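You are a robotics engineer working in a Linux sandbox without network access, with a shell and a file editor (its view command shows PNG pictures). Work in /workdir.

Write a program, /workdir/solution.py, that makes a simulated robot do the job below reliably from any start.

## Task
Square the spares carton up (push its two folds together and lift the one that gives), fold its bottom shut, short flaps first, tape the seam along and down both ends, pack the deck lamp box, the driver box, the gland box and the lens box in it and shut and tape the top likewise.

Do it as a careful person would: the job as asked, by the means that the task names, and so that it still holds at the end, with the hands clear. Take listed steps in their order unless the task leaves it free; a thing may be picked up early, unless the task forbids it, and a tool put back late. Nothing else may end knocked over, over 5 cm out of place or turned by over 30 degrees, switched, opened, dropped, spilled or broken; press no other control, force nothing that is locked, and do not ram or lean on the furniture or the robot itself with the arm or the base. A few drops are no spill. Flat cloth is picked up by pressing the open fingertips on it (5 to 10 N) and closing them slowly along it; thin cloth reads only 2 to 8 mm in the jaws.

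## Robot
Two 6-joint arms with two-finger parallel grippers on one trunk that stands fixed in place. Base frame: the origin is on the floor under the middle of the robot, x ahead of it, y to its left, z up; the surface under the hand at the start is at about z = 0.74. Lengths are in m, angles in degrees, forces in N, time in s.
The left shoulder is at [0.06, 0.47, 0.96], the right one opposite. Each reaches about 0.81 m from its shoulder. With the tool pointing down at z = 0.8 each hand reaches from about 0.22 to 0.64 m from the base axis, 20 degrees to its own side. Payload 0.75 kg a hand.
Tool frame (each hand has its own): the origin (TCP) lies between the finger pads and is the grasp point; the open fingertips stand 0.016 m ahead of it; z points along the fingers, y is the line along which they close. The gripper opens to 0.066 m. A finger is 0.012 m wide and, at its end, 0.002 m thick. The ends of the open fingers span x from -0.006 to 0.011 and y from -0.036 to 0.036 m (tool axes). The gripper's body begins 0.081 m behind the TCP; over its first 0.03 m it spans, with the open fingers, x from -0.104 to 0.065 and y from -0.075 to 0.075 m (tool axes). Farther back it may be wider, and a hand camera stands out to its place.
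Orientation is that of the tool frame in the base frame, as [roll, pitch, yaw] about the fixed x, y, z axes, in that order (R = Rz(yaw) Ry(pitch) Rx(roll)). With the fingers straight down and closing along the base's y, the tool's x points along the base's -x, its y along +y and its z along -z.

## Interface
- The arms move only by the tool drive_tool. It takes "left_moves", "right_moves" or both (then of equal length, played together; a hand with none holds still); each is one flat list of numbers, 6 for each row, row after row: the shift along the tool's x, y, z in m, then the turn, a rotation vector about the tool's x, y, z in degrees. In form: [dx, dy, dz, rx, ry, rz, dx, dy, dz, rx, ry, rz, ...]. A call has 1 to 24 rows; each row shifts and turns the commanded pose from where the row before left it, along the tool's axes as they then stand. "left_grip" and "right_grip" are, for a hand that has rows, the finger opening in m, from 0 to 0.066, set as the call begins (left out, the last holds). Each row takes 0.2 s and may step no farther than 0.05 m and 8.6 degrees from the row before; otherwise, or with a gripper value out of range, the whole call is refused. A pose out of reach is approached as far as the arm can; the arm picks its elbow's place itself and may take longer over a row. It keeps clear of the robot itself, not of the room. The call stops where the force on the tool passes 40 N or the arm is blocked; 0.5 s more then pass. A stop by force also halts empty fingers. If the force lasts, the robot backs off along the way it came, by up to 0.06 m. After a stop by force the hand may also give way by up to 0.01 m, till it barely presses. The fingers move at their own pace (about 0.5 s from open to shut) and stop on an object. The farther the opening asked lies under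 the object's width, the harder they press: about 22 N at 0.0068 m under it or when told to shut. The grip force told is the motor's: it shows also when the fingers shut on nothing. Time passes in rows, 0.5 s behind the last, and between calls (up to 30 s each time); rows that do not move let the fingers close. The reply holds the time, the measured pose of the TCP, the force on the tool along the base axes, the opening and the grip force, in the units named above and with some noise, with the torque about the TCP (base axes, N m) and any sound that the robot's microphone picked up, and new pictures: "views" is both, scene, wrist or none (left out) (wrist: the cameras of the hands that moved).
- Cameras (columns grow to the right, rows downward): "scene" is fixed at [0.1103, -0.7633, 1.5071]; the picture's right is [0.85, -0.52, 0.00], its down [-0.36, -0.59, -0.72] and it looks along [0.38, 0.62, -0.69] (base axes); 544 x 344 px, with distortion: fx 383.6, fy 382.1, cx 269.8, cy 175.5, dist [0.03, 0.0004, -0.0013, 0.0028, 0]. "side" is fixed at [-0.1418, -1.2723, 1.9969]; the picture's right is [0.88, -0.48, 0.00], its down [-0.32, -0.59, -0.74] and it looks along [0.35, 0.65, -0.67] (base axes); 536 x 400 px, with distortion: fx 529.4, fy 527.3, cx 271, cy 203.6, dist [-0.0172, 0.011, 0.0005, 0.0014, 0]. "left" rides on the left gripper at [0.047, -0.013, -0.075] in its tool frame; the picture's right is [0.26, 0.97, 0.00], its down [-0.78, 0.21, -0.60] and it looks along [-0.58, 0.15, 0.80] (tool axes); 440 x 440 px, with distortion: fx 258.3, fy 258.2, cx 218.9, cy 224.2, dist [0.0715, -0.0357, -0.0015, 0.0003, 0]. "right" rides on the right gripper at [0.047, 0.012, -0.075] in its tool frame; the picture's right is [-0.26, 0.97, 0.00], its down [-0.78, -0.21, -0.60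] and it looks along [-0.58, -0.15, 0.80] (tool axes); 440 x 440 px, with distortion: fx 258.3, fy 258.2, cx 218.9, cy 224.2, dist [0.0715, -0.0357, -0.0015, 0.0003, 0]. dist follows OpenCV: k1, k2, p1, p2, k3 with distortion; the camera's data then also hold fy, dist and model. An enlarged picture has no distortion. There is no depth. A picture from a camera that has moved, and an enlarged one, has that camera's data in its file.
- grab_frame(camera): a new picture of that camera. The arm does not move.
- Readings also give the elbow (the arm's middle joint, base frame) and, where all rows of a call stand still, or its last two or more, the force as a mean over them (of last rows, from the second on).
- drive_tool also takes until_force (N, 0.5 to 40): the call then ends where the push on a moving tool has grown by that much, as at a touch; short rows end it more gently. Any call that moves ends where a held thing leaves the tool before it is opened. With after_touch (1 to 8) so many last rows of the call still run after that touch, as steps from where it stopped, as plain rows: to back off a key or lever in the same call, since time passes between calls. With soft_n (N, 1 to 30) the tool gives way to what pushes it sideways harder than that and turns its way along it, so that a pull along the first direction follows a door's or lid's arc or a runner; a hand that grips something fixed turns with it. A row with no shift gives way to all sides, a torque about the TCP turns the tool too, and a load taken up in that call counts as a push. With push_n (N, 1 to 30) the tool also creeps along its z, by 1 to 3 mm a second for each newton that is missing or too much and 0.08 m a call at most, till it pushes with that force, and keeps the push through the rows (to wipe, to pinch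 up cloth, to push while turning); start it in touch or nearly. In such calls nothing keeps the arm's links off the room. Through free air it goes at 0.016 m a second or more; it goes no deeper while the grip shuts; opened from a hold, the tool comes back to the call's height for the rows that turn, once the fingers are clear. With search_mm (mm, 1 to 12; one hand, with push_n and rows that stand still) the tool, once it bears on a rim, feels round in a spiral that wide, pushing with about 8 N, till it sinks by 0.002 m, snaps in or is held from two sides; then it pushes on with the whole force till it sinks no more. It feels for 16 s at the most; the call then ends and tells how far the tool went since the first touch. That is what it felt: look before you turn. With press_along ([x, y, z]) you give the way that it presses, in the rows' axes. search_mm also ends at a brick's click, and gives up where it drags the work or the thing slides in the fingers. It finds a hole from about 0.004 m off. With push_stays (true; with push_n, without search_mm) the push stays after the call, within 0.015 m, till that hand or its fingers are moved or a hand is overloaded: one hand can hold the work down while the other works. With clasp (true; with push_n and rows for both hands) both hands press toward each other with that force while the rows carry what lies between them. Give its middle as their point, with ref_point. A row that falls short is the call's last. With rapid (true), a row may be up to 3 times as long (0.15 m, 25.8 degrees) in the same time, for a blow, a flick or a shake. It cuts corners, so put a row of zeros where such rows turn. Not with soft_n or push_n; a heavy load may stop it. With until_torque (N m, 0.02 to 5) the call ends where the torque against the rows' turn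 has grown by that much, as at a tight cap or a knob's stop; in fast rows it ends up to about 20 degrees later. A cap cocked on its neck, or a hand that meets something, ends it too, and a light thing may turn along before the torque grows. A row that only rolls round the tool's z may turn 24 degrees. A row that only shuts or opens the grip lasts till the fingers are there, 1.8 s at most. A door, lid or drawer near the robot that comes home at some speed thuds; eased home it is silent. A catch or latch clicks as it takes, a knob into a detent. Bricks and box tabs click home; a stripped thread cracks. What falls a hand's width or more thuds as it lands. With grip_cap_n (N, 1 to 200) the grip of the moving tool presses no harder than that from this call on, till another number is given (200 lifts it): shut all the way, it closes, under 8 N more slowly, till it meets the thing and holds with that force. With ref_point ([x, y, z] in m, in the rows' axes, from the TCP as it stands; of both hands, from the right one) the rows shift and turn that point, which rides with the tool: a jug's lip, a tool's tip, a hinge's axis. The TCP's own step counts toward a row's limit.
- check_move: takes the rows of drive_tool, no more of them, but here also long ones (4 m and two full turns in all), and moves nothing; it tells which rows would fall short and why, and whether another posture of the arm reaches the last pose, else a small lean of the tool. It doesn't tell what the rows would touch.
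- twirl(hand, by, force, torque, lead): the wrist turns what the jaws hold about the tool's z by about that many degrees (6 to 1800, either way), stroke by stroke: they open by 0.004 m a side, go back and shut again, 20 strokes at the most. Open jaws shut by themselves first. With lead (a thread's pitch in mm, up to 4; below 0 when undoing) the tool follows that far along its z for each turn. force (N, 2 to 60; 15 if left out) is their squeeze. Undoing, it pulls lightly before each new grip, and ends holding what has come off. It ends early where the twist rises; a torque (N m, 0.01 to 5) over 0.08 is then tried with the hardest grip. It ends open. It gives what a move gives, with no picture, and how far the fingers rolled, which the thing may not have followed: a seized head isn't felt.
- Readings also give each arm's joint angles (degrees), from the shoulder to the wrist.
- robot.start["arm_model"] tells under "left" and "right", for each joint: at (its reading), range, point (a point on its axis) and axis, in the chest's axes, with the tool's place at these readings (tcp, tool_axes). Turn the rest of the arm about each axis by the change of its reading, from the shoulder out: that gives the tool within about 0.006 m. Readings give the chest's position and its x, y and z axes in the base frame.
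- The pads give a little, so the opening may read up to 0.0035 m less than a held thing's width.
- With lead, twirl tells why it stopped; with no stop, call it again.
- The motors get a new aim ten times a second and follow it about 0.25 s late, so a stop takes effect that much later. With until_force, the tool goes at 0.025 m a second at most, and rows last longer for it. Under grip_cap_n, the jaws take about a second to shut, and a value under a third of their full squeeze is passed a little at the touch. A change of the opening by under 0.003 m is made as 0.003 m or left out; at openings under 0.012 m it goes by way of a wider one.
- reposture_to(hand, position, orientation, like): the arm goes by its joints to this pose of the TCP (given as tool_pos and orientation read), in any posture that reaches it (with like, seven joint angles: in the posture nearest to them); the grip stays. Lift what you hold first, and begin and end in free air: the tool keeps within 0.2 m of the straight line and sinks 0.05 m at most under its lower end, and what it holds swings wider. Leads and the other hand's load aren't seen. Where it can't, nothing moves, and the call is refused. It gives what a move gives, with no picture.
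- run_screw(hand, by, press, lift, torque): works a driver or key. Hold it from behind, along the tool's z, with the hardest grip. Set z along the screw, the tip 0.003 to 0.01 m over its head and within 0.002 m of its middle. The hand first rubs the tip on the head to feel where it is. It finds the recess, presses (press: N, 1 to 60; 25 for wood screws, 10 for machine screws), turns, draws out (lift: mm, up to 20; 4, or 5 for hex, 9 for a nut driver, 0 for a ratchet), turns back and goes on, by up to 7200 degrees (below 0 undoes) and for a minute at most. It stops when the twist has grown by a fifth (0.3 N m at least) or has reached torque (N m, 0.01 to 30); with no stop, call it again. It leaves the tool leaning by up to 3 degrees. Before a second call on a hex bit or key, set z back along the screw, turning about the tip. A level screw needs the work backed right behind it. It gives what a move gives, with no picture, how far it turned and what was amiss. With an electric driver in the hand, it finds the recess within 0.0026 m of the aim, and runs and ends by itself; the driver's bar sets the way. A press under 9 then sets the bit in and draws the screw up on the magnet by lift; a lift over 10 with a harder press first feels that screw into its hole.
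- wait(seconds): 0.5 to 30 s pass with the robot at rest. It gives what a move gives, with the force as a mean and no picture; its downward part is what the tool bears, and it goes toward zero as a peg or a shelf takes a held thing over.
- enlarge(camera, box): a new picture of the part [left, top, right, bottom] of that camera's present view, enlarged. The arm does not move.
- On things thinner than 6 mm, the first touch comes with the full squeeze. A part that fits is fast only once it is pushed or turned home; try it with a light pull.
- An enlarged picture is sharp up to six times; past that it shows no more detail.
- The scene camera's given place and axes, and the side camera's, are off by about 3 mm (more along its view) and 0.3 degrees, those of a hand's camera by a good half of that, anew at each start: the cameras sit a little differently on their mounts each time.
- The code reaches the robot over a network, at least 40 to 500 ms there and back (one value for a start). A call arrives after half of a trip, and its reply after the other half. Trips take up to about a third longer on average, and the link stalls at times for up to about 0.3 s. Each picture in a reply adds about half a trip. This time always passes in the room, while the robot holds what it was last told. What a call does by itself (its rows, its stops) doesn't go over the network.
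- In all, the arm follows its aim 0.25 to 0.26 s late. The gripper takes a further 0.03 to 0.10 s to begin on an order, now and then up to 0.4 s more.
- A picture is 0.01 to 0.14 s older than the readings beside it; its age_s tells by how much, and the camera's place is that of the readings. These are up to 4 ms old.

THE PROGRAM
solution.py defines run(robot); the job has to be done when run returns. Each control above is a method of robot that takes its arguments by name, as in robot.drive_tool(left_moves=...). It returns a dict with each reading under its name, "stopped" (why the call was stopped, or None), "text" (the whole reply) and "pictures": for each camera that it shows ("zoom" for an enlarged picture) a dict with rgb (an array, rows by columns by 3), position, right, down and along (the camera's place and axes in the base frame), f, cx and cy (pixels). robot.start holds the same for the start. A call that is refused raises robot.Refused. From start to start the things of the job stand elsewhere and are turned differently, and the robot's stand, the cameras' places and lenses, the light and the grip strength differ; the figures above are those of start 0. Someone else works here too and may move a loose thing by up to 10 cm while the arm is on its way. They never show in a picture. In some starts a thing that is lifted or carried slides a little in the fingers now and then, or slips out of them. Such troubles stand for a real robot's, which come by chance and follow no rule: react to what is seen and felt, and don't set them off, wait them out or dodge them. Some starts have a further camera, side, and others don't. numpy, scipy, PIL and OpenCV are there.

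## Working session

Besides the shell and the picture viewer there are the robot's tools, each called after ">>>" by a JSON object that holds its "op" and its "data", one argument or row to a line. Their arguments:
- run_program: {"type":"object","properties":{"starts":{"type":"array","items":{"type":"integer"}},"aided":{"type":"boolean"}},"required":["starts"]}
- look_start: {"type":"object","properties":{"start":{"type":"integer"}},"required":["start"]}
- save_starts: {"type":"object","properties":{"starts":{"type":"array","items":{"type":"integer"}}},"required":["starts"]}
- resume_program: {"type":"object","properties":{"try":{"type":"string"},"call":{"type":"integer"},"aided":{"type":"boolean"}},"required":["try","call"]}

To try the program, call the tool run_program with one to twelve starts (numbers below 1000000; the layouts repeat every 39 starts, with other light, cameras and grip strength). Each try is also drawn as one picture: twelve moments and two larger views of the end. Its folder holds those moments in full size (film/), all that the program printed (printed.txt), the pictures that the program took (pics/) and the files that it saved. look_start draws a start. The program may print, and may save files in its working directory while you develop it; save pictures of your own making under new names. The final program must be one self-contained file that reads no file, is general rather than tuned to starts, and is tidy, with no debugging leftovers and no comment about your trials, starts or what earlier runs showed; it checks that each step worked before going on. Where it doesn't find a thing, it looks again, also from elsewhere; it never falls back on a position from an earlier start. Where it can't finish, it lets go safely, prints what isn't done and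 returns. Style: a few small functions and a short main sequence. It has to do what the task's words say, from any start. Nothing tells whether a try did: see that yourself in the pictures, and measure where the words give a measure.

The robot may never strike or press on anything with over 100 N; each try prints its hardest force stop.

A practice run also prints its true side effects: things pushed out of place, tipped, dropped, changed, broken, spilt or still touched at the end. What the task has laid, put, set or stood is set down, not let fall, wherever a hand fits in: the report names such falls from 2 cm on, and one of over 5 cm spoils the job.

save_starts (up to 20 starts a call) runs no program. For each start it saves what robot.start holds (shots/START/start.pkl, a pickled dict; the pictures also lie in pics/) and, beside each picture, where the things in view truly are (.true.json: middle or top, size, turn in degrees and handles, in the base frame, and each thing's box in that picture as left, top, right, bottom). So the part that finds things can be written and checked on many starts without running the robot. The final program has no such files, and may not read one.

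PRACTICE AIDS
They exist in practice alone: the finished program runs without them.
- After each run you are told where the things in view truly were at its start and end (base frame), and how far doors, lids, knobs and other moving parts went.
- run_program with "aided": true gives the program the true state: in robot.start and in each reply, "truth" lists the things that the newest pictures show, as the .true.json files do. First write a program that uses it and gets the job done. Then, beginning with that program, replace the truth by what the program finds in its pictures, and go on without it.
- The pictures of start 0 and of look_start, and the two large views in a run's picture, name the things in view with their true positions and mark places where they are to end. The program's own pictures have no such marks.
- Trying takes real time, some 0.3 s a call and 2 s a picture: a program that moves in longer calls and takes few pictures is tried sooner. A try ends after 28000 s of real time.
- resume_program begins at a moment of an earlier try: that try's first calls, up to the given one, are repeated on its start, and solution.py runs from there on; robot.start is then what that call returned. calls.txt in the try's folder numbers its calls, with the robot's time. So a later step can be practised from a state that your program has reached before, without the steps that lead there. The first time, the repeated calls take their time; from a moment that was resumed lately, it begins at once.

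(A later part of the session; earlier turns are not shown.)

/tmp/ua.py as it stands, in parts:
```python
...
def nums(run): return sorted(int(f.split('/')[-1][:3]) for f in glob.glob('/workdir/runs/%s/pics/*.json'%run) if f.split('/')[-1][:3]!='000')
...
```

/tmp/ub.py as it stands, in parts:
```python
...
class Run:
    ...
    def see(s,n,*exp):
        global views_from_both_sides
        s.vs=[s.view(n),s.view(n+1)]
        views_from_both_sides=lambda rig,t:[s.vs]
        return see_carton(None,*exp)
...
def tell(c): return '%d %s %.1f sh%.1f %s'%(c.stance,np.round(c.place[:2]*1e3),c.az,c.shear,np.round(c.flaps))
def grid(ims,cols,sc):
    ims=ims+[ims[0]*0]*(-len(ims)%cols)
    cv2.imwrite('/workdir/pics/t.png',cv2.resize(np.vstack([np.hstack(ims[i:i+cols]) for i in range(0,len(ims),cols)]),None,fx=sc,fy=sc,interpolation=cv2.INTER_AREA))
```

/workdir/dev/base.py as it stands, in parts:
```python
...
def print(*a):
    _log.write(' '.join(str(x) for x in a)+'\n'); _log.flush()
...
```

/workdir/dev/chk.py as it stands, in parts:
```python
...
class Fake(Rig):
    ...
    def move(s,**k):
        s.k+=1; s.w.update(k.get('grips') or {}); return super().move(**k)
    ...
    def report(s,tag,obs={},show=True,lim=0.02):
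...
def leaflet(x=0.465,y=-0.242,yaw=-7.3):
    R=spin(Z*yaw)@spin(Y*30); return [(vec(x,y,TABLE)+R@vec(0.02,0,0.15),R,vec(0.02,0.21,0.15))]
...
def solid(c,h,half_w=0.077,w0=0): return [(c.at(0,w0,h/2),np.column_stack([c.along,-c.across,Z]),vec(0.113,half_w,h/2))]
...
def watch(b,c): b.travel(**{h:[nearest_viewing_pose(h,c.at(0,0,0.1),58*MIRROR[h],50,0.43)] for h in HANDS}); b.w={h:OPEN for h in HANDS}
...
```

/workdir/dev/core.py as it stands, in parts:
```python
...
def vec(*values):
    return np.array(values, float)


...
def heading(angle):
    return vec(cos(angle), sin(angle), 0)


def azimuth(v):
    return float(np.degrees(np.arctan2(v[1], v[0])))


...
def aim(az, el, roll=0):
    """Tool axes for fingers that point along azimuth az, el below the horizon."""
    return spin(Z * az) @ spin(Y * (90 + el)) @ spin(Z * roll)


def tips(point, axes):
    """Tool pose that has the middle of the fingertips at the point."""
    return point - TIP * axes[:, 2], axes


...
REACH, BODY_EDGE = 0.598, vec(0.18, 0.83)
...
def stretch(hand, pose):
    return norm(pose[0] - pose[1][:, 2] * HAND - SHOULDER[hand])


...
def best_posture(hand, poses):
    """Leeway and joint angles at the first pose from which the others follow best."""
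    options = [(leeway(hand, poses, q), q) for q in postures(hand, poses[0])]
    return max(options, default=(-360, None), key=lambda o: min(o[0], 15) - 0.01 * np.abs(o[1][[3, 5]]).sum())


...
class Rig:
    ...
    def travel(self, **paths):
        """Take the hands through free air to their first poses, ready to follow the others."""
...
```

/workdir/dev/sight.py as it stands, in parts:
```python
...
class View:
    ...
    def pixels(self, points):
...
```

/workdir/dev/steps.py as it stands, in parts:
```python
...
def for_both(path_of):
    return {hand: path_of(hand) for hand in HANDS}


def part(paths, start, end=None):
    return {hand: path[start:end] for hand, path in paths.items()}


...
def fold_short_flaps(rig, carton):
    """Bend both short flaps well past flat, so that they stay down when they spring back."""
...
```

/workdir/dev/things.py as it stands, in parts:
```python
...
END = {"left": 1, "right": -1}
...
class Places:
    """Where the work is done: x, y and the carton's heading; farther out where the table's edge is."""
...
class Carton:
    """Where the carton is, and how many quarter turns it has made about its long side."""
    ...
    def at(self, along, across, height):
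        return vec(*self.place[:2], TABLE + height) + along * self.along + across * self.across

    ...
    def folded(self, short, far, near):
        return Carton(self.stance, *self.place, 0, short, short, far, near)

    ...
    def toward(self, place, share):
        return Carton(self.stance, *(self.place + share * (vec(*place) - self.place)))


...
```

View /workdir/pics/t.png

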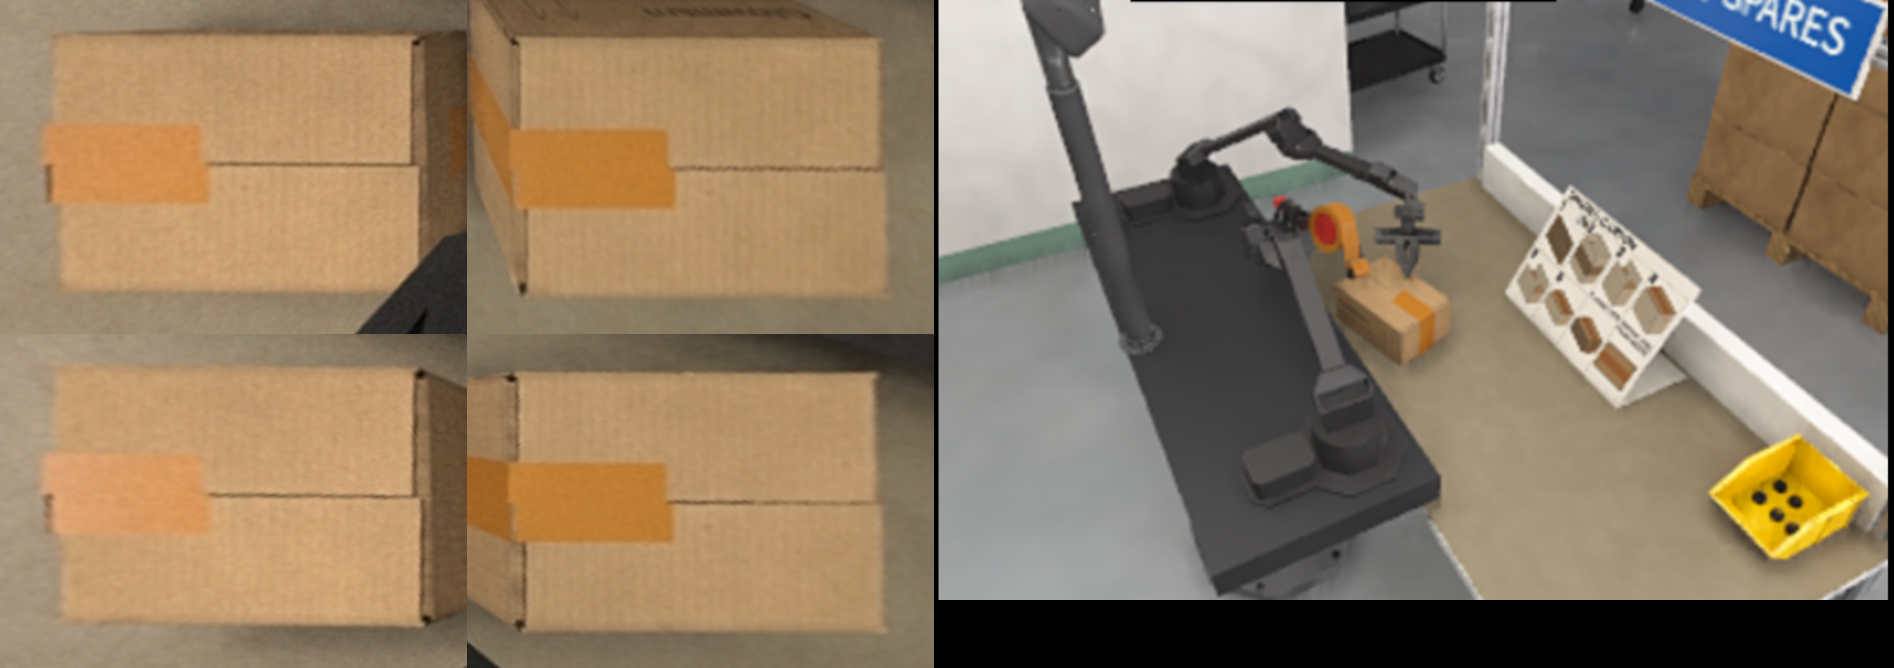

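```bash
cd /workdir/dev; cat body.py; cp steps.py steps_093.py; cp job.py job_093.py; cp find.py find_093.py; cp things.py things_093.py; cp core.py core_093.py
cat > /tmp/c16.py <<'E'
exec(open('/workdir/dev/chk.py').read())
def herd(rig,carton,place,el,roll,h):
    def path(hand):
        def pose(share,inside,lift=0.0):
            c=carton.toward(place,share); out=END[hand]*heading(c.az-45)
            return tips(c.at(END[hand]*0.1145,END[hand]*0.0775,c.rim-h+lift)-inside*out,aim(azimuth(-out),el,roll))
        return [pose(0,-0.05,0.14),pose(0,-0.012,0.02),pose(0,0.015),*[pose(s,0.035) for s in np.linspace(0,1,5)],pose(1,-0.012,0.02),pose(1,-0.05,0.14)]
    paths=for_both(path)
    rig.travel(**paths); rig.move(**part(paths,1,3)); rig.move(**part(paths,3,8),step=0.012,turn=4); rig.move(**part(paths,8))
    return paths
for el,roll,h in ((35,0,0.045),(45,0,0.045),(55,0,0.045),(35,180,0.045),(45,180,0.045),(55,180,0.045)):
  print('== ',el,roll,h)
  for e in (0.17,0.3):
    for st in (1,3):
      worst={}
      for d in ((-0.03,-0.03,-15),(-0.03,0.04,12),(0.075,0.03,15),(0.075,-0.03,15),(0.06,0.04,-15),(0,0,0)):
        P=Places(e); c=Carton(st,*P.taping+d); b=Fake(); watch(b,c); b.S=[]; b.notes=[]; b.k=0
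        try: herd(b,c,P.taping,el,roll,h)
        except Failed as x: print('FAILED',e,st,d,x)
        obs={'leaf':leaflet()} if e<0.19 else {}
        if d==(0,0,0): obs['flaps']=[(c.at(0,s*0.078,c.rim+0.038),np.column_stack([c.along,-c.across,Z]),vec(0.113,0.002,0.038)) for s in (1,-1)]
        r=b.report('',obs,show=False)
        for k,v in r.items(): worst[k]=min(worst.get(k,1),v[0])
      print(e,st,{k:round(v*1e3) for k,v in worst.items() if v<0.015})
E
python3 /tmp/c16.py
```

```text
# offline collision shapes (tool frame boxes: xlo,xhi,ylo,yhi,zlo,zhi)
def hand_boxes(w=0.066):
    B=[(-0.017,0.022,-0.076,0.076,-0.10,-0.076),(0.04,0.064,-0.024,0.024,-0.096,-0.072),(0.02,0.045,-0.012,0.012,-0.105,-0.092),
       (-0.11,-0.062,-0.022,0.022,-0.135,-0.098),(-0.07,-0.02,-0.018,0.018,-0.14,-0.115),(-0.032,0.032,-0.033,0.033,-0.17,-0.10),(-0.034,0.034,-0.04,0.04,-0.235,-0.17)]
    for s in (1,-1):
        for z0,z1,x0,x1,th in ((0.0,0.016,-0.006,0.011,0.005),(-0.025,0.0,-0.013,0.02,0.012),(-0.076,-0.025,-0.024,0.031,0.026)):
            B.append((x0,x1,*sorted((s*w/2,s*(w/2+th))),z0,z1))
    return B
def box_points(b,n=0.006):
    g=[np.linspace(b[2*i],b[2*i+1],int((b[2*i+1]-b[2*i])/n)+2) for i in range(3)]
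    P=np.stack(np.meshgrid(*g,indexing='ij'),-1); m=np.ones(P.shape[:3],bool); m[1:-1,1:-1,1:-1]=False
    return P[m]
def hand_points(w=0.066,n=0.006): return np.vstack([box_points(b,n) for b in hand_boxes(w)])
def draw_boxes(im,view,pose,B,col=(0,255,0)):
    for b in B:
        C=np.array([[b[i],b[2+j],b[4+k]] for i in (0,1) for j in (0,1) for k in (0,1)])@pose[1].T+pose[0]
        u,v=view.pixels(C)
        for i in range(8):
            for d in (1,2,4):
                if not i&d: cv2.line(im,(int(u[i]),int(v[i])),(int(u[i+d]),int(v[i+d])),col,1,cv2.LINE_AA)
def load_pic(f):
    d=json.load(open(f+'.json')); im=cv2.imread(f+'.png'); d['rgb']=im[:,:,::-1]; return View(d),im
==  35 0 0.045
FAILED 0.17 1 (-0.03, -0.03, -15) a place is out of the right arm's reach
FAILED 0.17 1 (0.06, 0.04, -15) a place is out of the left arm's reach
0.17 1 {'Ltip-flaps': 10, 'Rtip-flaps': 10}
FAILED 0.17 3 (-0.03, -0.03, -15) a place is out of the right arm's reach
0.17 3 {'l joint': 6, 'l reach': 10, 'Rhand-platform': 11, 'Ltip-flaps': 10, 'Rtip-flaps': 10}
0.3 1 {'l reach': 10, 'Ltip-flaps': 10, 'Rtip-flaps': 10}
0.3 3 {'l joint': 9, 'r joint': 14, 'Ltip-flaps': 10, 'Rtip-flaps': 10}
==  45 0 0.045
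FAILED 0.17 1 (-0.03, -0.03, -15) a place is out of the right arm's reach
FAILED 0.17 1 (0.06, 0.04, -15) a place is out of the left arm's reach
0.17 1 {'Ltip-flaps': 5, 'Lhand-flaps': 4, 'Rtip-flaps': 5, 'Rhand-flaps': 4}
FAILED 0.17 3 (-0.03, -0.03, -15) a place is out of the right arm's reach
0.17 3 {'l joint': 9, 'l reach': 7, 'r joint': 12, 'Ltip-flaps': 5, 'Lhand-flaps': 4, 'Rtip-flaps': 5, 'Rhand-flaps': 4}
0.3 1 {'l reach': 2, 'Ltip-flaps': 5, 'Lhand-flaps': 4, 'Rtip-flaps': 5, 'Rhand-flaps': 4}
0.3 3 {'l joint': 11, 'r joint': 12, 'Ltip-flaps': 5, 'Lhand-flaps': 4, 'Rtip-flaps': 5, 'Rhand-flaps': 4}
==  55 0 0.045
FAILED 0.17 1 (-0.03, -0.03, -15) a place is out of the right arm's reach
FAILED 0.17 1 (0.06, 0.04, -15) a place is out of the left arm's reach
0.17 1 {'l reach': 5, 'Ltip-flaps': -1, 'Lhand-flaps': 3, 'Rtip-flaps': -1, 'Rhand-flaps': 3}
FAILED 0.17 3 (-0.03, -0.03, -15) a place is out of the right arm's reach
0.17 3 {'l joint': 11, 'l reach': 4, 'Ltip-flaps': -1, 'Lhand-flaps': 3, 'Rtip-flaps': -1, 'Rhand-flaps': 3}
FAILED 0.3 1 (0.06, 0.04, -15) a place is out of the left arm's reach
0.3 1 {'Ltip-flaps': -1, 'Lhand-flaps': 3, 'Rtip-flaps': -1, 'Rhand-flaps': 3}
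0.3 3 {'l joint': 13, 'Ltip-flaps': -1, 'Lhand-flaps': 3, 'Rtip-flaps': -1, 'Rhand-flaps': 3}
==  35 180 0.045
FAILED 0.17 1 (-0.03, -0.03, -15) a place is out of the right arm's reach
FAILED 0.17 1 (0.06, 0.04, -15) a place is out of the left arm's reach
0.17 1 {'r joint': -82, 'Ltip-flaps': 7, 'Lhand-flaps': 1, 'Rtip-flaps': 7, 'Rhand-flaps': 1}
FAILED 0.17 3 (-0.03, -0.03, -15) a place is out of the right arm's reach
0.17 3 {'l joint': 6, 'l reach': 10, 'r joint': 13, 'Rhand-platform': -3, 'Ltip-flaps': 7, 'Lhand-flaps': 1, 'Rtip-flaps': 7, 'Rhand-flaps': 1}
0.3 1 {'l joint': 14, 'l reach': 10, 'r joint': 14, 'Ltip-flaps': 7, 'Lhand-flaps': 1, 'Rtip-flaps': 7, 'Rhand-flaps': 1}
0.3 3 {'l joint': 9, 'Ltip-flaps': 7, 'Lhand-flaps': 1, 'Rtip-flaps': 7, 'Rhand-flaps': 1}
==  45 180 0.045
FAILED 0.17 1 (-0.03, -0.03, -15) a place is out of the right arm's reach
FAILED 0.17 1 (0.06, 0.04, -15) a place is out of the left arm's reach
0.17 1 {'r joint': -53, 'Ltip-flaps': 1, 'Lhand-flaps': -1, 'Rtip-flaps': 1, 'Rhand-flaps': -1}
FAILED 0.17 3 (-0.03, -0.03, -15) a place is out of the right arm's reach
0.17 3 {'l joint': 9, 'l reach': 7, 'Rhand-platform': 7, 'Ltip-flaps': 1, 'Lhand-flaps': -1, 'Rtip-flaps': 1, 'Rhand-flaps': -1}
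0.3 1 {'l joint': 15, 'l reach': 2, 'Ltip-flaps': 1, 'Lhand-flaps': -1, 'Rtip-flaps': 1, 'Rhand-flaps': -1}
0.3 3 {'l joint': 11, 'Ltip-flaps': 1, 'Lhand-flaps': -1, 'Rtip-flaps': 1, 'Rhand-flaps': -1}
==  55 180 0.045
FAILED 0.17 1 (-0.03, -0.03, -15) a place is out of the right arm's reach
FAILED 0.17 1 (0.06, 0.04, -15) a place is out of the left arm's reach
0.17 1 {'l reach': 5, 'r joint': -33, 'Ltip-flaps': 1, 'Lhand-flaps': -2, 'Rtip-flaps': 1, 'Rhand-flaps': -2}
FAILED 0.17 3 (-0.03, -0.03, -15) a place is out of the right arm's reach
0.17 3 {'l joint': 11, 'l reach': 4, 'r joint': -39, 'Ltip-flaps': 1, 'Lhand-flaps': -2, 'Rtip-flaps': 1, 'Rhand-flaps': -2}
FAILED 0.3 1 (0.06, 0.04, -15) a place is out of the left arm's reach
0.3 1 {'l joint': 15, 'Ltip-flaps': 1, 'Lhand-flaps': -2, 'Rtip-flaps': 1, 'Rhand-flaps': -2}
0.3 3 {'l joint': 13, 'Ltip-flaps': 1, 'Lhand-flaps': -2, 'Rtip-flaps': 1, 'Rhand-flaps': -2}
```

```bash
cd /workdir/dev; cat > /tmp/c16.py <<'E'
exec(open('/workdir/dev/chk.py').read())
def herd(rig,carton,place,el,tw,h):
    def pose(hand,share,gap,lift=0.0):
        c,end=carton.toward(place,share),END[hand]
        corner=c.at(end*0.1145,end*0.0775,c.rim-h+lift)
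        return tips(corner+end*(gap*heading(c.az-45)-0.033*heading(c.az-45-tw)),aim(c.az+45+tw+90*end-90,el))
    paths=for_both(lambda hand:[pose(hand,0,0.03,0.14),pose(hand,0,0.025),*[pose(hand,s,-0.002) for s in np.linspace(0,1,5)],pose(hand,1,0.025),pose(hand,1,0.03,0.14)])
    rig.travel(**paths); rig.move(**part(paths,1,2)); rig.move(**part(paths,2,7),step=0.012,turn=4); rig.move(**part(paths,7))
    return paths
for el,tw,h in ((38,0,0.045),(38,15,0.045),(45,15,0.04),(32,15,0.045),(38,22,0.045)):
  print('== ',el,tw,h)
  for e in (0.17,0.3):
    for st in (1,3):
      worst={}
      for d in ((-0.03,-0.03,-15),(-0.03,0.04,12),(0.075,0.03,15),(0.075,-0.03,15),(0.06,0.04,-15),(0.075,-0.03,-10),(0,0,0)):
        P=Places(e); c=Carton(st,*P.taping+d); b=Fake(); watch(b,c); b.S=[]; b.notes=[]; b.k=0
        try: herd(b,c,P.taping,el,tw,h)
        except Failed as x: print('FAILED',e,st,d,x)
        obs={'leaf':leaflet()} if e<0.19 else {}
        if d==(0,0,0): obs['flaps']=[(c.at(0,s*0.078,c.rim+0.038),np.column_stack([c.along,-c.across,Z]),vec(0.113,0.002,0.038)) for s in (1,-1)]; obs['body']=solid(c,c.rim)
        r=b.report('',obs,show=False)
        for k,v in r.items(): worst[k]=min(worst.get(k,1),v[0])
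      print(e,st,{k:round(v*1e3) for k,v in worst.items() if v<0.015})
E
python3 /tmp/c16.py
```

```text
==  38 0 0.045
FAILED 0.17 1 (-0.03, -0.03, -15) a place is out of the left arm's reach
FAILED 0.17 1 (-0.03, 0.04, 12) a place is out of the left arm's reach
FAILED 0.17 1 (0.075, 0.03, 15) a place is out of the left arm's reach
FAILED 0.17 1 (0.075, -0.03, 15) a place is out of the left arm's reach
FAILED 0.17 1 (0.06, 0.04, -15) a place is out of the left arm's reach
FAILED 0.17 1 (0.075, -0.03, -10) a place is out of the left arm's reach
FAILED 0.17 1 (0, 0, 0) a place is out of the left arm's reach
0.17 1 {}
FAILED 0.17 3 (-0.03, -0.03, -15) a place is out of the left arm's reach
FAILED 0.17 3 (-0.03, 0.04, 12) a place is out of the left arm's reach
FAILED 0.17 3 (0.075, 0.03, 15) a place is out of the left arm's reach
FAILED 0.17 3 (0.075, -0.03, 15) a place is out of the left arm's reach
FAILED 0.17 3 (0.06, 0.04, -15) a place is out of the left arm's reach
FAILED 0.17 3 (0.075, -0.03, -10) a place is out of the left arm's reach
FAILED 0.17 3 (0, 0, 0) a place is out of the left arm's reach
0.17 3 {}
FAILED 0.3 1 (-0.03, -0.03, -15) a place is out of the left arm's reach
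FAILED 0.3 1 (-0.03, 0.04, 12) a place is out of the left arm's reach
FAILED 0.3 1 (0.075, 0.03, 15) a place is out of the left arm's reach
FAILED 0.3 1 (0.075, -0.03, 15) a place is out of the left arm's reach
FAILED 0.3 1 (0.06, 0.04, -15) a place is out of the left arm's reach
FAILED 0.3 1 (0.075, -0.03, -10) a place is out of the left arm's reach
FAILED 0.3 1 (0, 0, 0) a place is out of the left arm's reach
0.3 1 {}
FAILED 0.3 3 (-0.03, -0.03, -15) a place is out of the left arm's reach
FAILED 0.3 3 (-0.03, 0.04, 12) a place is out of the left arm's reach
FAILED 0.3 3 (0.075, 0.03, 15) a place is out of the left arm's reach
FAILED 0.3 3 (0.075, -0.03, 15) a place is out of the left arm's reach
FAILED 0.3 3 (0.06, 0.04, -15) a place is out of the left arm's reach
FAILED 0.3 3 (0.075, -0.03, -10) a place is out of the left arm's reach
FAILED 0.3 3 (0, 0, 0) a place is out of the left arm's reach
0.3 3 {}
==  38 15 0.045
FAILED 0.17 1 (-0.03, -0.03, -15) a place is out of the left arm's reach
FAILED 0.17 1 (-0.03, 0.04, 12) a place is out of the left arm's reach
FAILED 0.17 1 (0.075, 0.03, 15) a place is out of the left arm's reach
FAILED 0.17 1 (0.075, -0.03, 15) a place is out of the left arm's reach
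FAILED 0.17 1 (0.06, 0.04, -15) a place is out of the left arm's reach
FAILED 0.17 1 (0.075, -0.03, -10) a place is out of the left arm's reach
FAILED 0.17 1 (0, 0, 0) a place is out of the left arm's reach
0.17 1 {}
FAILED 0.17 3 (-0.03, -0.03, -15) a place is out of the left arm's reach
FAILED 0.17 3 (-0.03, 0.04, 12) a place is out of the left arm's reach
FAILED 0.17 3 (0.075, 0.03, 15) a place is out of the left arm's reach
FAILED 0.17 3 (0.075, -0.03, 15) a place is out of the left arm's reach
FAILED 0.17 3 (0.06, 0.04, -15) a place is out of the left arm's reach
FAILED 0.17 3 (0.075, -0.03, -10) a place is out of the left arm's reach
FAILED 0.17 3 (0, 0, 0) a place is out of the left arm's reach
0.17 3 {'l joint': 7, 'r joint': 12, 'Rhand-platform': -12}
FAILED 0.3 1 (-0.03, -0.03, -15) a place is out of the left arm's reach
FAILED 0.3 1 (-0.03, 0.04, 12) a place is out of the left arm's reach
FAILED 0.3 1 (0.075, 0.03, 15) a place is out of the left arm's reach
FAILED 0.3 1 (0.075, -0.03, 15) a place is out of the left arm's reach
FAILED 0.3 1 (0.06, 0.04, -15) a place is out of the left arm's reach
FAILED 0.3 1 (0.075, -0.03, -10) a place is out of the left arm's reach
FAILED 0.3 1 (0, 0, 0) a place is out of the left arm's reach
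0.3 1 {'l joint': 7, 'l reach': 9}
FAILED 0.3 3 (-0.03, -0.03, -15) a place is out of the left arm's reach
FAILED 0.3 3 (-0.03, 0.04, 12) a place is out of the left arm's reach
FAILED 0.3 3 (0.075, 0.03, 15) a place is out of the left arm's reach
FAILED 0.3 3 (0.075, -0.03, 15) a place is out of the left arm's reach
FAILED 0.3 3 (0.06, 0.04, -15) a place is out of the left arm's reach
FAILED 0.3 3 (0.075, -0.03, -10) a place is out of the left arm's reach
FAILED 0.3 3 (0, 0, 0) a place is out of the left arm's reach
0.3 3 {'l joint': 10, 'r joint': 14}
==  45 15 0.04
FAILED 0.17 1 (-0.03, -0.03, -15) a place is out of the left arm's reach
FAILED 0.17 1 (-0.03, 0.04, 12) a place is out of the left arm's reach
FAILED 0.17 1 (0.075, 0.03, 15) a place is out of the left arm's reach
FAILED 0.17 1 (0.075, -0.03, 15) a place is out of the left arm's reach
FAILED 0.17 1 (0.06, 0.04, -15) a place is out of the left arm's reach
FAILED 0.17 1 (0.075, -0.03, -10) a place is out of the left arm's reach
FAILED 0.17 1 (0, 0, 0) a place is out of the left arm's reach
0.17 1 {}
FAILED 0.17 3 (-0.03, -0.03, -15) a place is out of the left arm's reach
FAILED 0.17 3 (-0.03, 0.04, 12) a place is out of the left arm's reach
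FAILED 0.17 3 (0.075, 0.03, 15) a place is out of the left arm's reach
FAILED 0.17 3 (0.075, -0.03, 15) a place is out of the left arm's reach
FAILED 0.17 3 (0.06, 0.04, -15) a place is out of the left arm's reach
FAILED 0.17 3 (0.075, -0.03, -10) a place is out of the left arm's reach
FAILED 0.17 3 (0, 0, 0) a place is out of the left arm's reach
0.17 3 {'l joint': 12, 'Rhand-platform': 1}
FAILED 0.3 1 (-0.03, -0.03, -15) a place is out of the left arm's reach
FAILED 0.3 1 (-0.03, 0.04, 12) a place is out of the left arm's reach
FAILED 0.3 1 (0.075, 0.03, 15) a place is out of the left arm's reach
FAILED 0.3 1 (0.075, -0.03, 15) a place is out of the left arm's reach
FAILED 0.3 1 (0.06, 0.04, -15) a place is out of the left arm's reach
FAILED 0.3 1 (0.075, -0.03, -10) a place is out of the left arm's reach
FAILED 0.3 1 (0, 0, 0) a place is out of the left arm's reach
0.3 1 {'l joint': 9, 'l reach': 9}
FAILED 0.3 3 (-0.03, -0.03, -15) a place is out of the left arm's reach
FAILED 0.3 3 (-0.03, 0.04, 12) a place is out of the left arm's reach
FAILED 0.3 3 (0.075, 0.03, 15) a place is out of the left arm's reach
FAILED 0.3 3 (0.075, -0.03, 15) a place is out of the left arm's reach
FAILED 0.3 3 (0.06, 0.04, -15) a place is out of the left arm's reach
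FAILED 0.3 3 (0.075, -0.03, -10) a place is out of the left arm's reach
FAILED 0.3 3 (0, 0, 0) a place is out of the left arm's reach
0.3 3 {'l joint': 14}
==  32 15 0.045
FAILED 0.17 1 (-0.03, -0.03, -15) a place is out of the left arm's reach
FAILED 0.17 1 (-0.03, 0.04, 12) a place is out of the left arm's reach
FAILED 0.17 1 (0.075, 0.03, 15) a place is out of the left arm's reach
FAILED 0.17 1 (0.075, -0.03, 15) a place is out of the left arm's reach
FAILED 0.17 1 (0.06, 0.04, -15) a place is out of the left arm's reach
FAILED 0.17 1 (0.075, -0.03, -10) a place is out of the left arm's reach
FAILED 0.17 1 (0, 0, 0) a place is out of the left arm's reach
0.17 1 {}
FAILED 0.17 3 (-0.03, -0.03, -15) a place is out of the left arm's reach
FAILED 0.17 3 (-0.03, 0.04, 12) a place is out of the left arm's reach
FAILED 0.17 3 (0.075, 0.03, 15) a place is out of the left arm's reach
FAILED 0.17 3 (0.075, -0.03, 15) a place is out of the left arm's reach
FAILED 0.17 3 (0.06, 0.04, -15) a place is out of the left arm's reach
FAILED 0.17 3 (0.075, -0.03, -10) a place is out of the left arm's reach
FAILED 0.17 3 (0, 0, 0) a place is out of the left arm's reach
0.17 3 {'l joint': 2, 'l reach': 12, 'Rhand-platform': -14, 'Rtip-flaps': 11}
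FAILED 0.3 1 (-0.03, -0.03, -15) a place is out of the left arm's reach
FAILED 0.3 1 (-0.03, 0.04, 12) a place is out of the left arm's reach
FAILED 0.3 1 (0.075, 0.03, 15) a place is out of the left arm's reach
FAILED 0.3 1 (0.075, -0.03, 15) a place is out of the left arm's reach
FAILED 0.3 1 (0.06, 0.04, -15) a place is out of the left arm's reach
FAILED 0.3 1 (0.075, -0.03, -10) a place is out of the left arm's reach
FAILED 0.3 1 (0, 0, 0) a place is out of the left arm's reach
0.3 1 {'l joint': 6, 'l reach': 7}
FAILED 0.3 3 (-0.03, -0.03, -15) a place is out of the left arm's reach
FAILED 0.3 3 (-0.03, 0.04, 12) a place is out of the left arm's reach
FAILED 0.3 3 (0.075, 0.03, 15) a place is out of the left arm's reach
FAILED 0.3 3 (0.075, -0.03, 15) a place is out of the left arm's reach
FAILED 0.3 3 (0.06, 0.04, -15) a place is out of the left arm's reach
FAILED 0.3 3 (0.075, -0.03, -10) a place is out of the left arm's reach
FAILED 0.3 3 (0, 0, 0) a place is out of the left arm's reach
0.3 3 {'l joint': 6, 'Rtip-flaps': 11}
==  38 22 0.045
FAILED 0.17 1 (-0.03, -0.03, -15) a place is out of the left arm's reach
FAILED 0.17 1 (-0.03, 0.04, 12) a place is out of the left arm's reach
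FAILED 0.17 1 (0.075, 0.03, 15) a place is out of the left arm's reach
FAILED 0.17 1 (0.075, -0.03, 15) a place is out of the left arm's reach
FAILED 0.17 1 (0.06, 0.04, -15) a place is out of the left arm's reach
FAILED 0.17 1 (0.075, -0.03, -10) a place is out of the left arm's reach
FAILED 0.17 1 (0, 0, 0) a place is out of the left arm's reach
0.17 1 {'l joint': 11}
FAILED 0.17 3 (-0.03, -0.03, -15) a place is out of the left arm's reach
FAILED 0.17 3 (-0.03, 0.04, 12) a place is out of the left arm's reach
FAILED 0.17 3 (0.075, 0.03, 15) a place is out of the left arm's reach
FAILED 0.17 3 (0.075, -0.03, 15) a place is out of the left arm's reach
FAILED 0.17 3 (0.06, 0.04, -15) a place is out of the left arm's reach
FAILED 0.17 3 (0.075, -0.03, -10) a place is out of the left arm's reach
FAILED 0.17 3 (0, 0, 0) a place is out of the left arm's reach
0.17 3 {'l joint': 12, 'Rhand-platform': -10, 'Rtip-flaps': 13}
FAILED 0.3 1 (-0.03, -0.03, -15) a place is out of the left arm's reach
FAILED 0.3 1 (-0.03, 0.04, 12) a place is out of the left arm's reach
FAILED 0.3 1 (0.075, 0.03, 15) a place is out of the left arm's reach
FAILED 0.3 1 (0.075, -0.03, 15) a place is out of the left arm's reach
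FAILED 0.3 1 (0.06, 0.04, -15) a place is out of the left arm's reach
FAILED 0.3 1 (0.075, -0.03, -10) a place is out of the left arm's reach
FAILED 0.3 1 (0, 0, 0) a place is out of the left arm's reach
0.3 1 {'r joint': 5}
FAILED 0.3 3 (-0.03, -0.03, -15) a place is out of the left arm's reach
FAILED 0.3 3 (-0.03, 0.04, 12) a place is out of the left arm's reach
FAILED 0.3 3 (0.075, 0.03, 15) a place is out of the left arm's reach
FAILED 0.3 3 (0.075, -0.03, 15) a place is out of the left arm's reach
FAILED 0.3 3 (0.06, 0.04, -15) a place is out of the left arm's reach
FAILED 0.3 3 (0.075, -0.03, -10) a place is out of the left arm's reach
FAILED 0.3 3 (0, 0, 0) a place is out of the left arm's reach
0.3 3 {'l joint': 14, 'r joint': 8}
```

```bash
cd /workdir/dev; sed -i 's/+90\*end-90,el/+90*end,el/' /tmp/c16.py; python3 /tmp/c16.py | cut -c1-170 | head -50
```

```text
==  38 0 0.045
FAILED 0.17 1 (-0.03, -0.03, -15) a place is out of the right arm's reach
FAILED 0.17 1 (0.06, 0.04, -15) a place is out of the left arm's reach
FAILED 0.17 1 (0.075, -0.03, -10) a place is out of the left arm's reach
0.17 1 {'Ltip-flaps': 9, 'Ltip-body': -4, 'Lhand-flaps': 12, 'Rtip-flaps': 9, 'Rtip-body': -4, 'Rhand-flaps': 12}
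FAILED 0.17 3 (-0.03, -0.03, -15) a place is out of the right arm's reach
FAILED 0.17 3 (0.075, -0.03, -10) a place is out of the left arm's reach
0.17 3 {'l joint': 7, 'l reach': 14, 'Rhand-platform': 11, 'Ltip-flaps': 9, 'Ltip-body': -4, 'Lhand-flaps': 12, 'Rtip-flaps': 9, 'Rtip-body': -4, 'Rhand-flaps': 12}
FAILED 0.3 1 (0.075, -0.03, -10) a place is out of the left arm's reach
0.3 1 {'l reach': 8, 'Ltip-flaps': 9, 'Ltip-body': -4, 'Lhand-flaps': 12, 'Rtip-flaps': 9, 'Rtip-body': -4, 'Rhand-flaps': 12}
0.3 3 {'l joint': 0, 'l reach': 4, 'Ltip-flaps': 9, 'Ltip-body': -4, 'Lhand-flaps': 12, 'Rtip-flaps': 9, 'Rtip-body': -4, 'Rhand-flaps': 12}
==  38 15 0.045
FAILED 0.17 1 (-0.03, -0.03, -15) a place is out of the right arm's reach
0.17 1 {'Ltip-flaps': 5, 'Ltip-body': -3, 'Lhand-flaps': 9, 'Lhand-body': 13, 'Rtip-flaps': 5, 'Rtip-body': -3, 'Rhand-flaps': 9, 'Rhand-body': 13}
FAILED 0.17 3 (-0.03, -0.03, -15) a place is out of the right arm's reach
0.17 3 {'l joint': 12, 'Lhand-platform': 9, 'r joint': 11, 'Rtip-leaf': 9, 'Rhand-leaf': 7, 'Ltip-flaps': 5, 'Ltip-body': -3, 'Lhand-flaps': 9, 'Lhand-body': 13, 'Rtip-fl
0.3 1 {'Ltip-flaps': 5, 'Ltip-body': -3, 'Lhand-flaps': 9, 'Lhand-body': 13, 'Rtip-flaps': 5, 'Rtip-body': -3, 'Rhand-flaps': 9, 'Rhand-body': 13}
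0.3 3 {'l joint': 14, 'r joint': 11, 'Ltip-flaps': 5, 'Ltip-body': -3, 'Lhand-flaps': 9, 'Lhand-body': 13, 'Rtip-flaps': 5, 'Rtip-body': -3, 'Rhand-flaps': 9, 'Rhand-body
==  45 15 0.04
FAILED 0.17 1 (-0.03, -0.03, -15) a place is out of the right arm's reach
0.17 1 {'l reach': 4, 'Ltip-flaps': 2, 'Ltip-body': -4, 'Lhand-flaps': 6, 'Lhand-body': 14, 'Rtip-flaps': 2, 'Rtip-body': -4, 'Rhand-flaps': 6, 'Rhand-body': 14}
FAILED 0.17 3 (-0.03, -0.03, -15) a place is out of the right arm's reach
0.17 3 {'l joint': 13, 'Ltip-flaps': 2, 'Ltip-body': -4, 'Lhand-flaps': 6, 'Lhand-body': 14, 'Rtip-flaps': 2, 'Rtip-body': -4, 'Rhand-flaps': 6, 'Rhand-body': 14}
0.3 1 {'Ltip-flaps': 2, 'Ltip-body': -4, 'Lhand-flaps': 6, 'Lhand-body': 14, 'Rtip-flaps': 2, 'Rtip-body': -4, 'Rhand-flaps': 6, 'Rhand-body': 14}
0.3 3 {'l joint': 15, 'Ltip-flaps': 2, 'Ltip-body': -4, 'Lhand-flaps': 6, 'Lhand-body': 14, 'Rtip-flaps': 2, 'Rtip-body': -4, 'Rhand-flaps': 6, 'Rhand-body': 14}
==  32 15 0.045
FAILED 0.17 1 (-0.03, -0.03, -15) a place is out of the right arm's reach
0.17 1 {'Ltip-flaps': 8, 'Ltip-body': -3, 'Lhand-flaps': 11, 'Lhand-body': 15, 'Rtip-flaps': 8, 'Rtip-body': -3, 'Rhand-flaps': 11, 'Rhand-body': 15}
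FAILED 0.17 3 (-0.03, -0.03, -15) a place is out of the right arm's reach
0.17 3 {'l joint': 11, 'Lhand-platform': 5, 'Rtip-leaf': 7, 'Rhand-leaf': 1, 'Ltip-flaps': 8, 'Ltip-body': -3, 'Lhand-flaps': 11, 'Lhand-body': 15, 'Rtip-flaps': 8, 'Rtip
0.3 1 {'Ltip-flaps': 8, 'Ltip-body': -3, 'Lhand-flaps': 11, 'Lhand-body': 15, 'Rtip-flaps': 8, 'Rtip-body': -3, 'Rhand-flaps': 11, 'Rhand-body': 15}
0.3 3 {'l joint': 13, 'Ltip-flaps': 8, 'Ltip-body': -3, 'Lhand-flaps': 11, 'Lhand-body': 15, 'Rtip-flaps': 8, 'Rtip-body': -3, 'Rhand-flaps': 11, 'Rhand-body': 15}
==  38 22 0.045
FAILED 0.17 1 (-0.03, -0.03, -15) a place is out of the right arm's reach
0.17 1 {'Ltip-flaps': 3, 'Ltip-body': -3, 'Lhand-flaps': 6, 'Lhand-body': 11, 'Rtip-flaps': 3, 'Rtip-body': -3, 'Rhand-flaps': 6, 'Rhand-body': 11}
FAILED 0.17 3 (-0.03, -0.03, -15) a place is out of the right arm's reach
0.17 3 {'Lhand-platform': 7, 'r joint': 12, 'Rtip-leaf': 3, 'Rhand-leaf': -3, 'Ltip-flaps': 3, 'Ltip-body': -3, 'Lhand-flaps': 6, 'Lhand-body': 11, 'Rtip-flaps': 3, 'Rtip
0.3 1 {'Ltip-flaps': 3, 'Ltip-body': -3, 'Lhand-flaps': 6, 'Lhand-body': 11, 'Rtip-flaps': 3, 'Rtip-body': -3, 'Rhand-flaps': 6, 'Rhand-body': 11}
0.3 3 {'Ltip-flaps': 3, 'Ltip-body': -3, 'Lhand-flaps': 6, 'Lhand-body': 11, 'Rtip-flaps': 3, 'Rtip-body': -3, 'Rhand-flaps': 6, 'Rhand-body': 11}
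```

```bash
cd /workdir; cat runs/093_start1021/printed.txt | cut -c1-160; cat > /tmp/u7.py <<'E'
exec(open('/tmp/ub.py').read())
r=Run('093_start1021'); N=[n for n in r.N if 480<n<600 and n+1 in r.N]; print(N)
ims=[]
for n in N[:5]:
    c=r.see(n,*[Carton(3,.315,-.146,113).folded(*x) for x in [(88,0,0),(88,0,50),(88,50,50),(0,0,0)]]); print(n,tell(c))
    for v in r.vs:
        u,w=v.pixels(c.at(0,0,0.1)); im=np.pad(v.d['rgb'][:,:,::-1],((100,100),(100,100),(0,0)))[int(w):int(w)+200,int(u):int(u)+200]; im=cv2.resize(im,None,fx=2.2,fy=2.2,interpolation=cv2.INTER_CUBIC); cv2.putText(im,str(n),(3,14),0,0.5,(0,255,255),1); ims.append(im)
grid(ims[2:],4,1)
E
python3 /tmp/u7.py; ls runs/093_start1021/film
```

```text
Done: squaring the carton up.
Done: shutting its bottom.
Done: taping its bottom.
Broke off: a move was cut short (stopped in row 5 (left hand): the held thing left the tool; the commanded pose is now the measured one).
Done: packing the boxes.
Gave up: the carton couldn't be slid into place. Not done: shutting its top, taping its top.
[490, 507, 540, 551, 561, 571, 582, 592]
490 3 [ 352. -129.] 116.9 sh3.0 [ 1.  4. -1. -0.]
507 3 [ 354. -129.] 116.9 sh3.1 [88. 88. -3. -0.]
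540 3 [424. -93.] 121.4 sh0.1 [ 7. -2. 20. 14.]
551 3 [425. -85.] 125.2 sh-0.6 [ 88.  88. -82.  15.]
561 3 [433. -91.] 129.5 sh-0.2 [88. 88. 19. 14.]
00_0s.png
01_38s.png
02_76s.png
03_116s.png
04_163s.png
05_231s.png
06_285s.png
07_396s.png
08_548s.png
09_677s.png
10_798s.png
11_930s.png
```

View /workdir/pics/t.png

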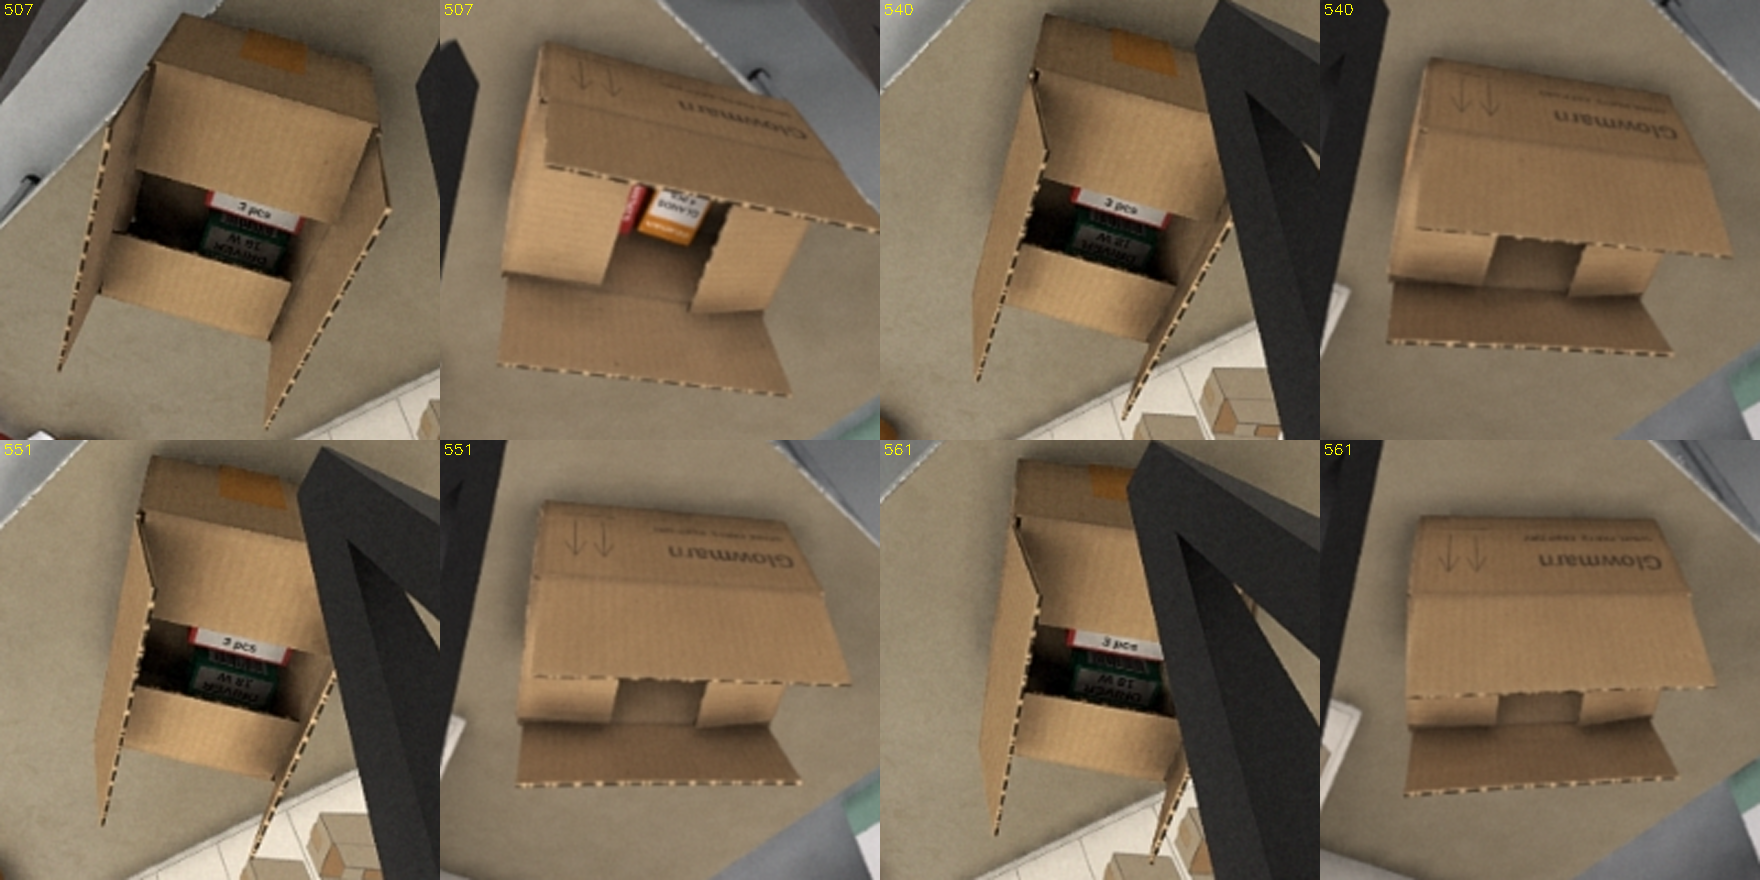

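```bash
cd /workdir/dev; cat > /tmp/c17.py <<'E'
exec(open('/workdir/dev/chk.py').read())
_fr=first_reached
def first_reached(h,P):
    p=_fr(h,P); i=[k for k,x in enumerate(P) if x is p][0]; OUT.append('%s%d(%.0f,%.0f)'%(h[0],i,1000*(REACH-max(stretch(h,q) for q in p)),best_posture(h,p)[0])); return p
for e in (0.17,0.22,0.25,0.3):
  for st in (1,3):
    OUT=[]
    for d in ((0,0,0),(0.006,-0.008,-1.5),(-0.006,0.008,1.5)):
        fold_short_flaps(Fake(),Carton(st,*Places(e).taping+d))
    print(e,st,*OUT)
OUT=[];fold_short_flaps(Fake(),Carton(3,.352,-.129,116.9)); print(OUT)
E
python3 /tmp/c17.py; grep -h "carton#" ../runs/09[012]_*/printed.txt | head -12 | cut -c1-220; ls ../runs | sed 's/_start.*//' | uniq -c | tail -14 | tr '\n' ' '
```

```text
0.17 1 l0(9,18) r0(149,26) l1(13,20) r0(151,26) l0(18,21) r0(147,26)
0.17 3 l0(21,15) r0(189,25) l0(11,12) r0(191,25) l0(31,18) r0(186,25)
0.22 1 l1(22,23) r0(122,26) l1(12,20) r0(124,26) l0(17,21) r0(119,26)
0.22 3 l0(20,15) r0(159,25) l0(10,11) r0(161,25) l0(30,17) r0(156,26)
0.25 1 l1(20,23) r0(101,26) l1(11,19) r0(103,26) l0(16,21) r0(99,26)
0.25 3 l0(19,14) r0(134,26) l0(9,11) r0(136,26) l0(28,17) r0(131,26)
0.3 1 l1(17,22) r0(62,25) l1(8,18) r0(65,25) l0(13,19) r0(60,25)
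0.3 3 l0(16,13) r0(90,26) l1(21,15) r0(93,26) l0(25,16) r0(87,26)
['l0(21,15)', 'r0(139,26)']
      1 080       5 081      12 082       1 083       1 084       1 085       1 086       1 087       1 088       1 089       4 090       2 091       1 092      12 093 
```

```bash
cd /workdir; cat /tmp/u2.py | head -30; cat > /tmp/u8.py <<'E'
exec(open('/tmp/ub.py').read())
for s in (1040,1036,1014,1032,1027,1031,1043,1050,1018,1021,1025,1052):
    N=nums('093_start%d'%s); print(s,[n for n in N if n+1 in N and n>40])
E
python3 /tmp/u8.py
```

```text
exec(open('/tmp/u1.py').read().split("if __name__=='__main__':\n  ims")[0])
run,n,true=('093_start1014',377,Carton(1,0.3645,-0.1245,122.2,0,90,90,52,53))
vs=pair(run,n,true); views=[v for v,d in vs]; images=[v.card() for v in views]; ims=[]
for spans,sp in ((SPANS,12),(SPANS,0.5),((8,5,4),12)):
    V=[copy.copy(v) for v in views]
    values,q=fit(V,images,lambda x:Carton(1,*x).model(),vec(*true.place,0,*true.flaps),vec(0.03,0.03,10,2,6,6,sp,sp),spans); print(values,q)
    ims.append(np.hstack([cv2.resize(draw(v,d,Carton(1,*values).model()[6:])[150:400,x:x+200],None,fx=2,fy=2,interpolation=cv2.INTER_CUBIC) for v,(_,d),x in zip(V,vs,(100,140))]))
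cv2.imwrite('pics/t.png',np.vstack(ims[:2]))
1040 [104, 124, 146, 161, 171, 189, 205, 219, 232, 245, 259, 273, 286]
1036 [93, 110, 133, 149, 159, 174, 188, 202, 215, 229, 242, 256, 270]
1014 [107, 128, 167, 183, 193, 208, 233, 255, 277, 302, 313, 334, 356, 377]
1032 [101, 122, 144, 159, 170, 185, 210, 240, 313, 316, 331, 345, 354, 373, 391, 412, 431, 444, 457, 480, 509, 582, 585]
1027 [114, 134, 151, 173, 189, 199, 213, 235, 262, 339, 342, 357, 371, 380, 398, 416, 435, 455, 467, 481, 504, 530, 615, 618]
1031 [116, 143, 167, 183, 193, 207, 230, 257, 332, 335, 349, 363, 373, 391, 409, 427, 444, 457, 471, 495, 523, 594, 597]
1043 [111, 130, 151, 167, 177, 192, 216, 248, 329, 332, 346, 360, 370, 388, 406, 425, 445, 458, 472, 498, 527, 601, 604]
1050 [103, 122, 137, 173, 183, 198, 223, 250, 327, 330, 344, 358, 368, 388, 407, 510, 520, 543, 546, 549]
1018 [113, 134, 151, 174, 189, 200, 214, 238, 263, 340, 343, 357, 372, 381, 400, 418, 438, 457, 469, 483, 506, 536, 609, 612]
1021 [120, 143, 164, 180, 190, 205, 232, 255, 266, 345, 348, 362, 376, 386, 404, 424, 441, 459, 478, 490, 507, 540, 551, 561, 571, 582, 592, 602]
1025 [101, 122, 141, 162, 178, 188, 204, 230, 258, 336, 339, 353, 367, 376, 394, 412, 430, 448, 460, 476, 499, 527, 641, 644, 718, 721]
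1052 [157, 173, 194, 209, 219, 233, 258, 284, 373, 376, 390, 404, 413, 431, 450, 468, 486, 499, 515, 539, 566, 649, 652, 663, 673, 683, 694, 704, 714]
```

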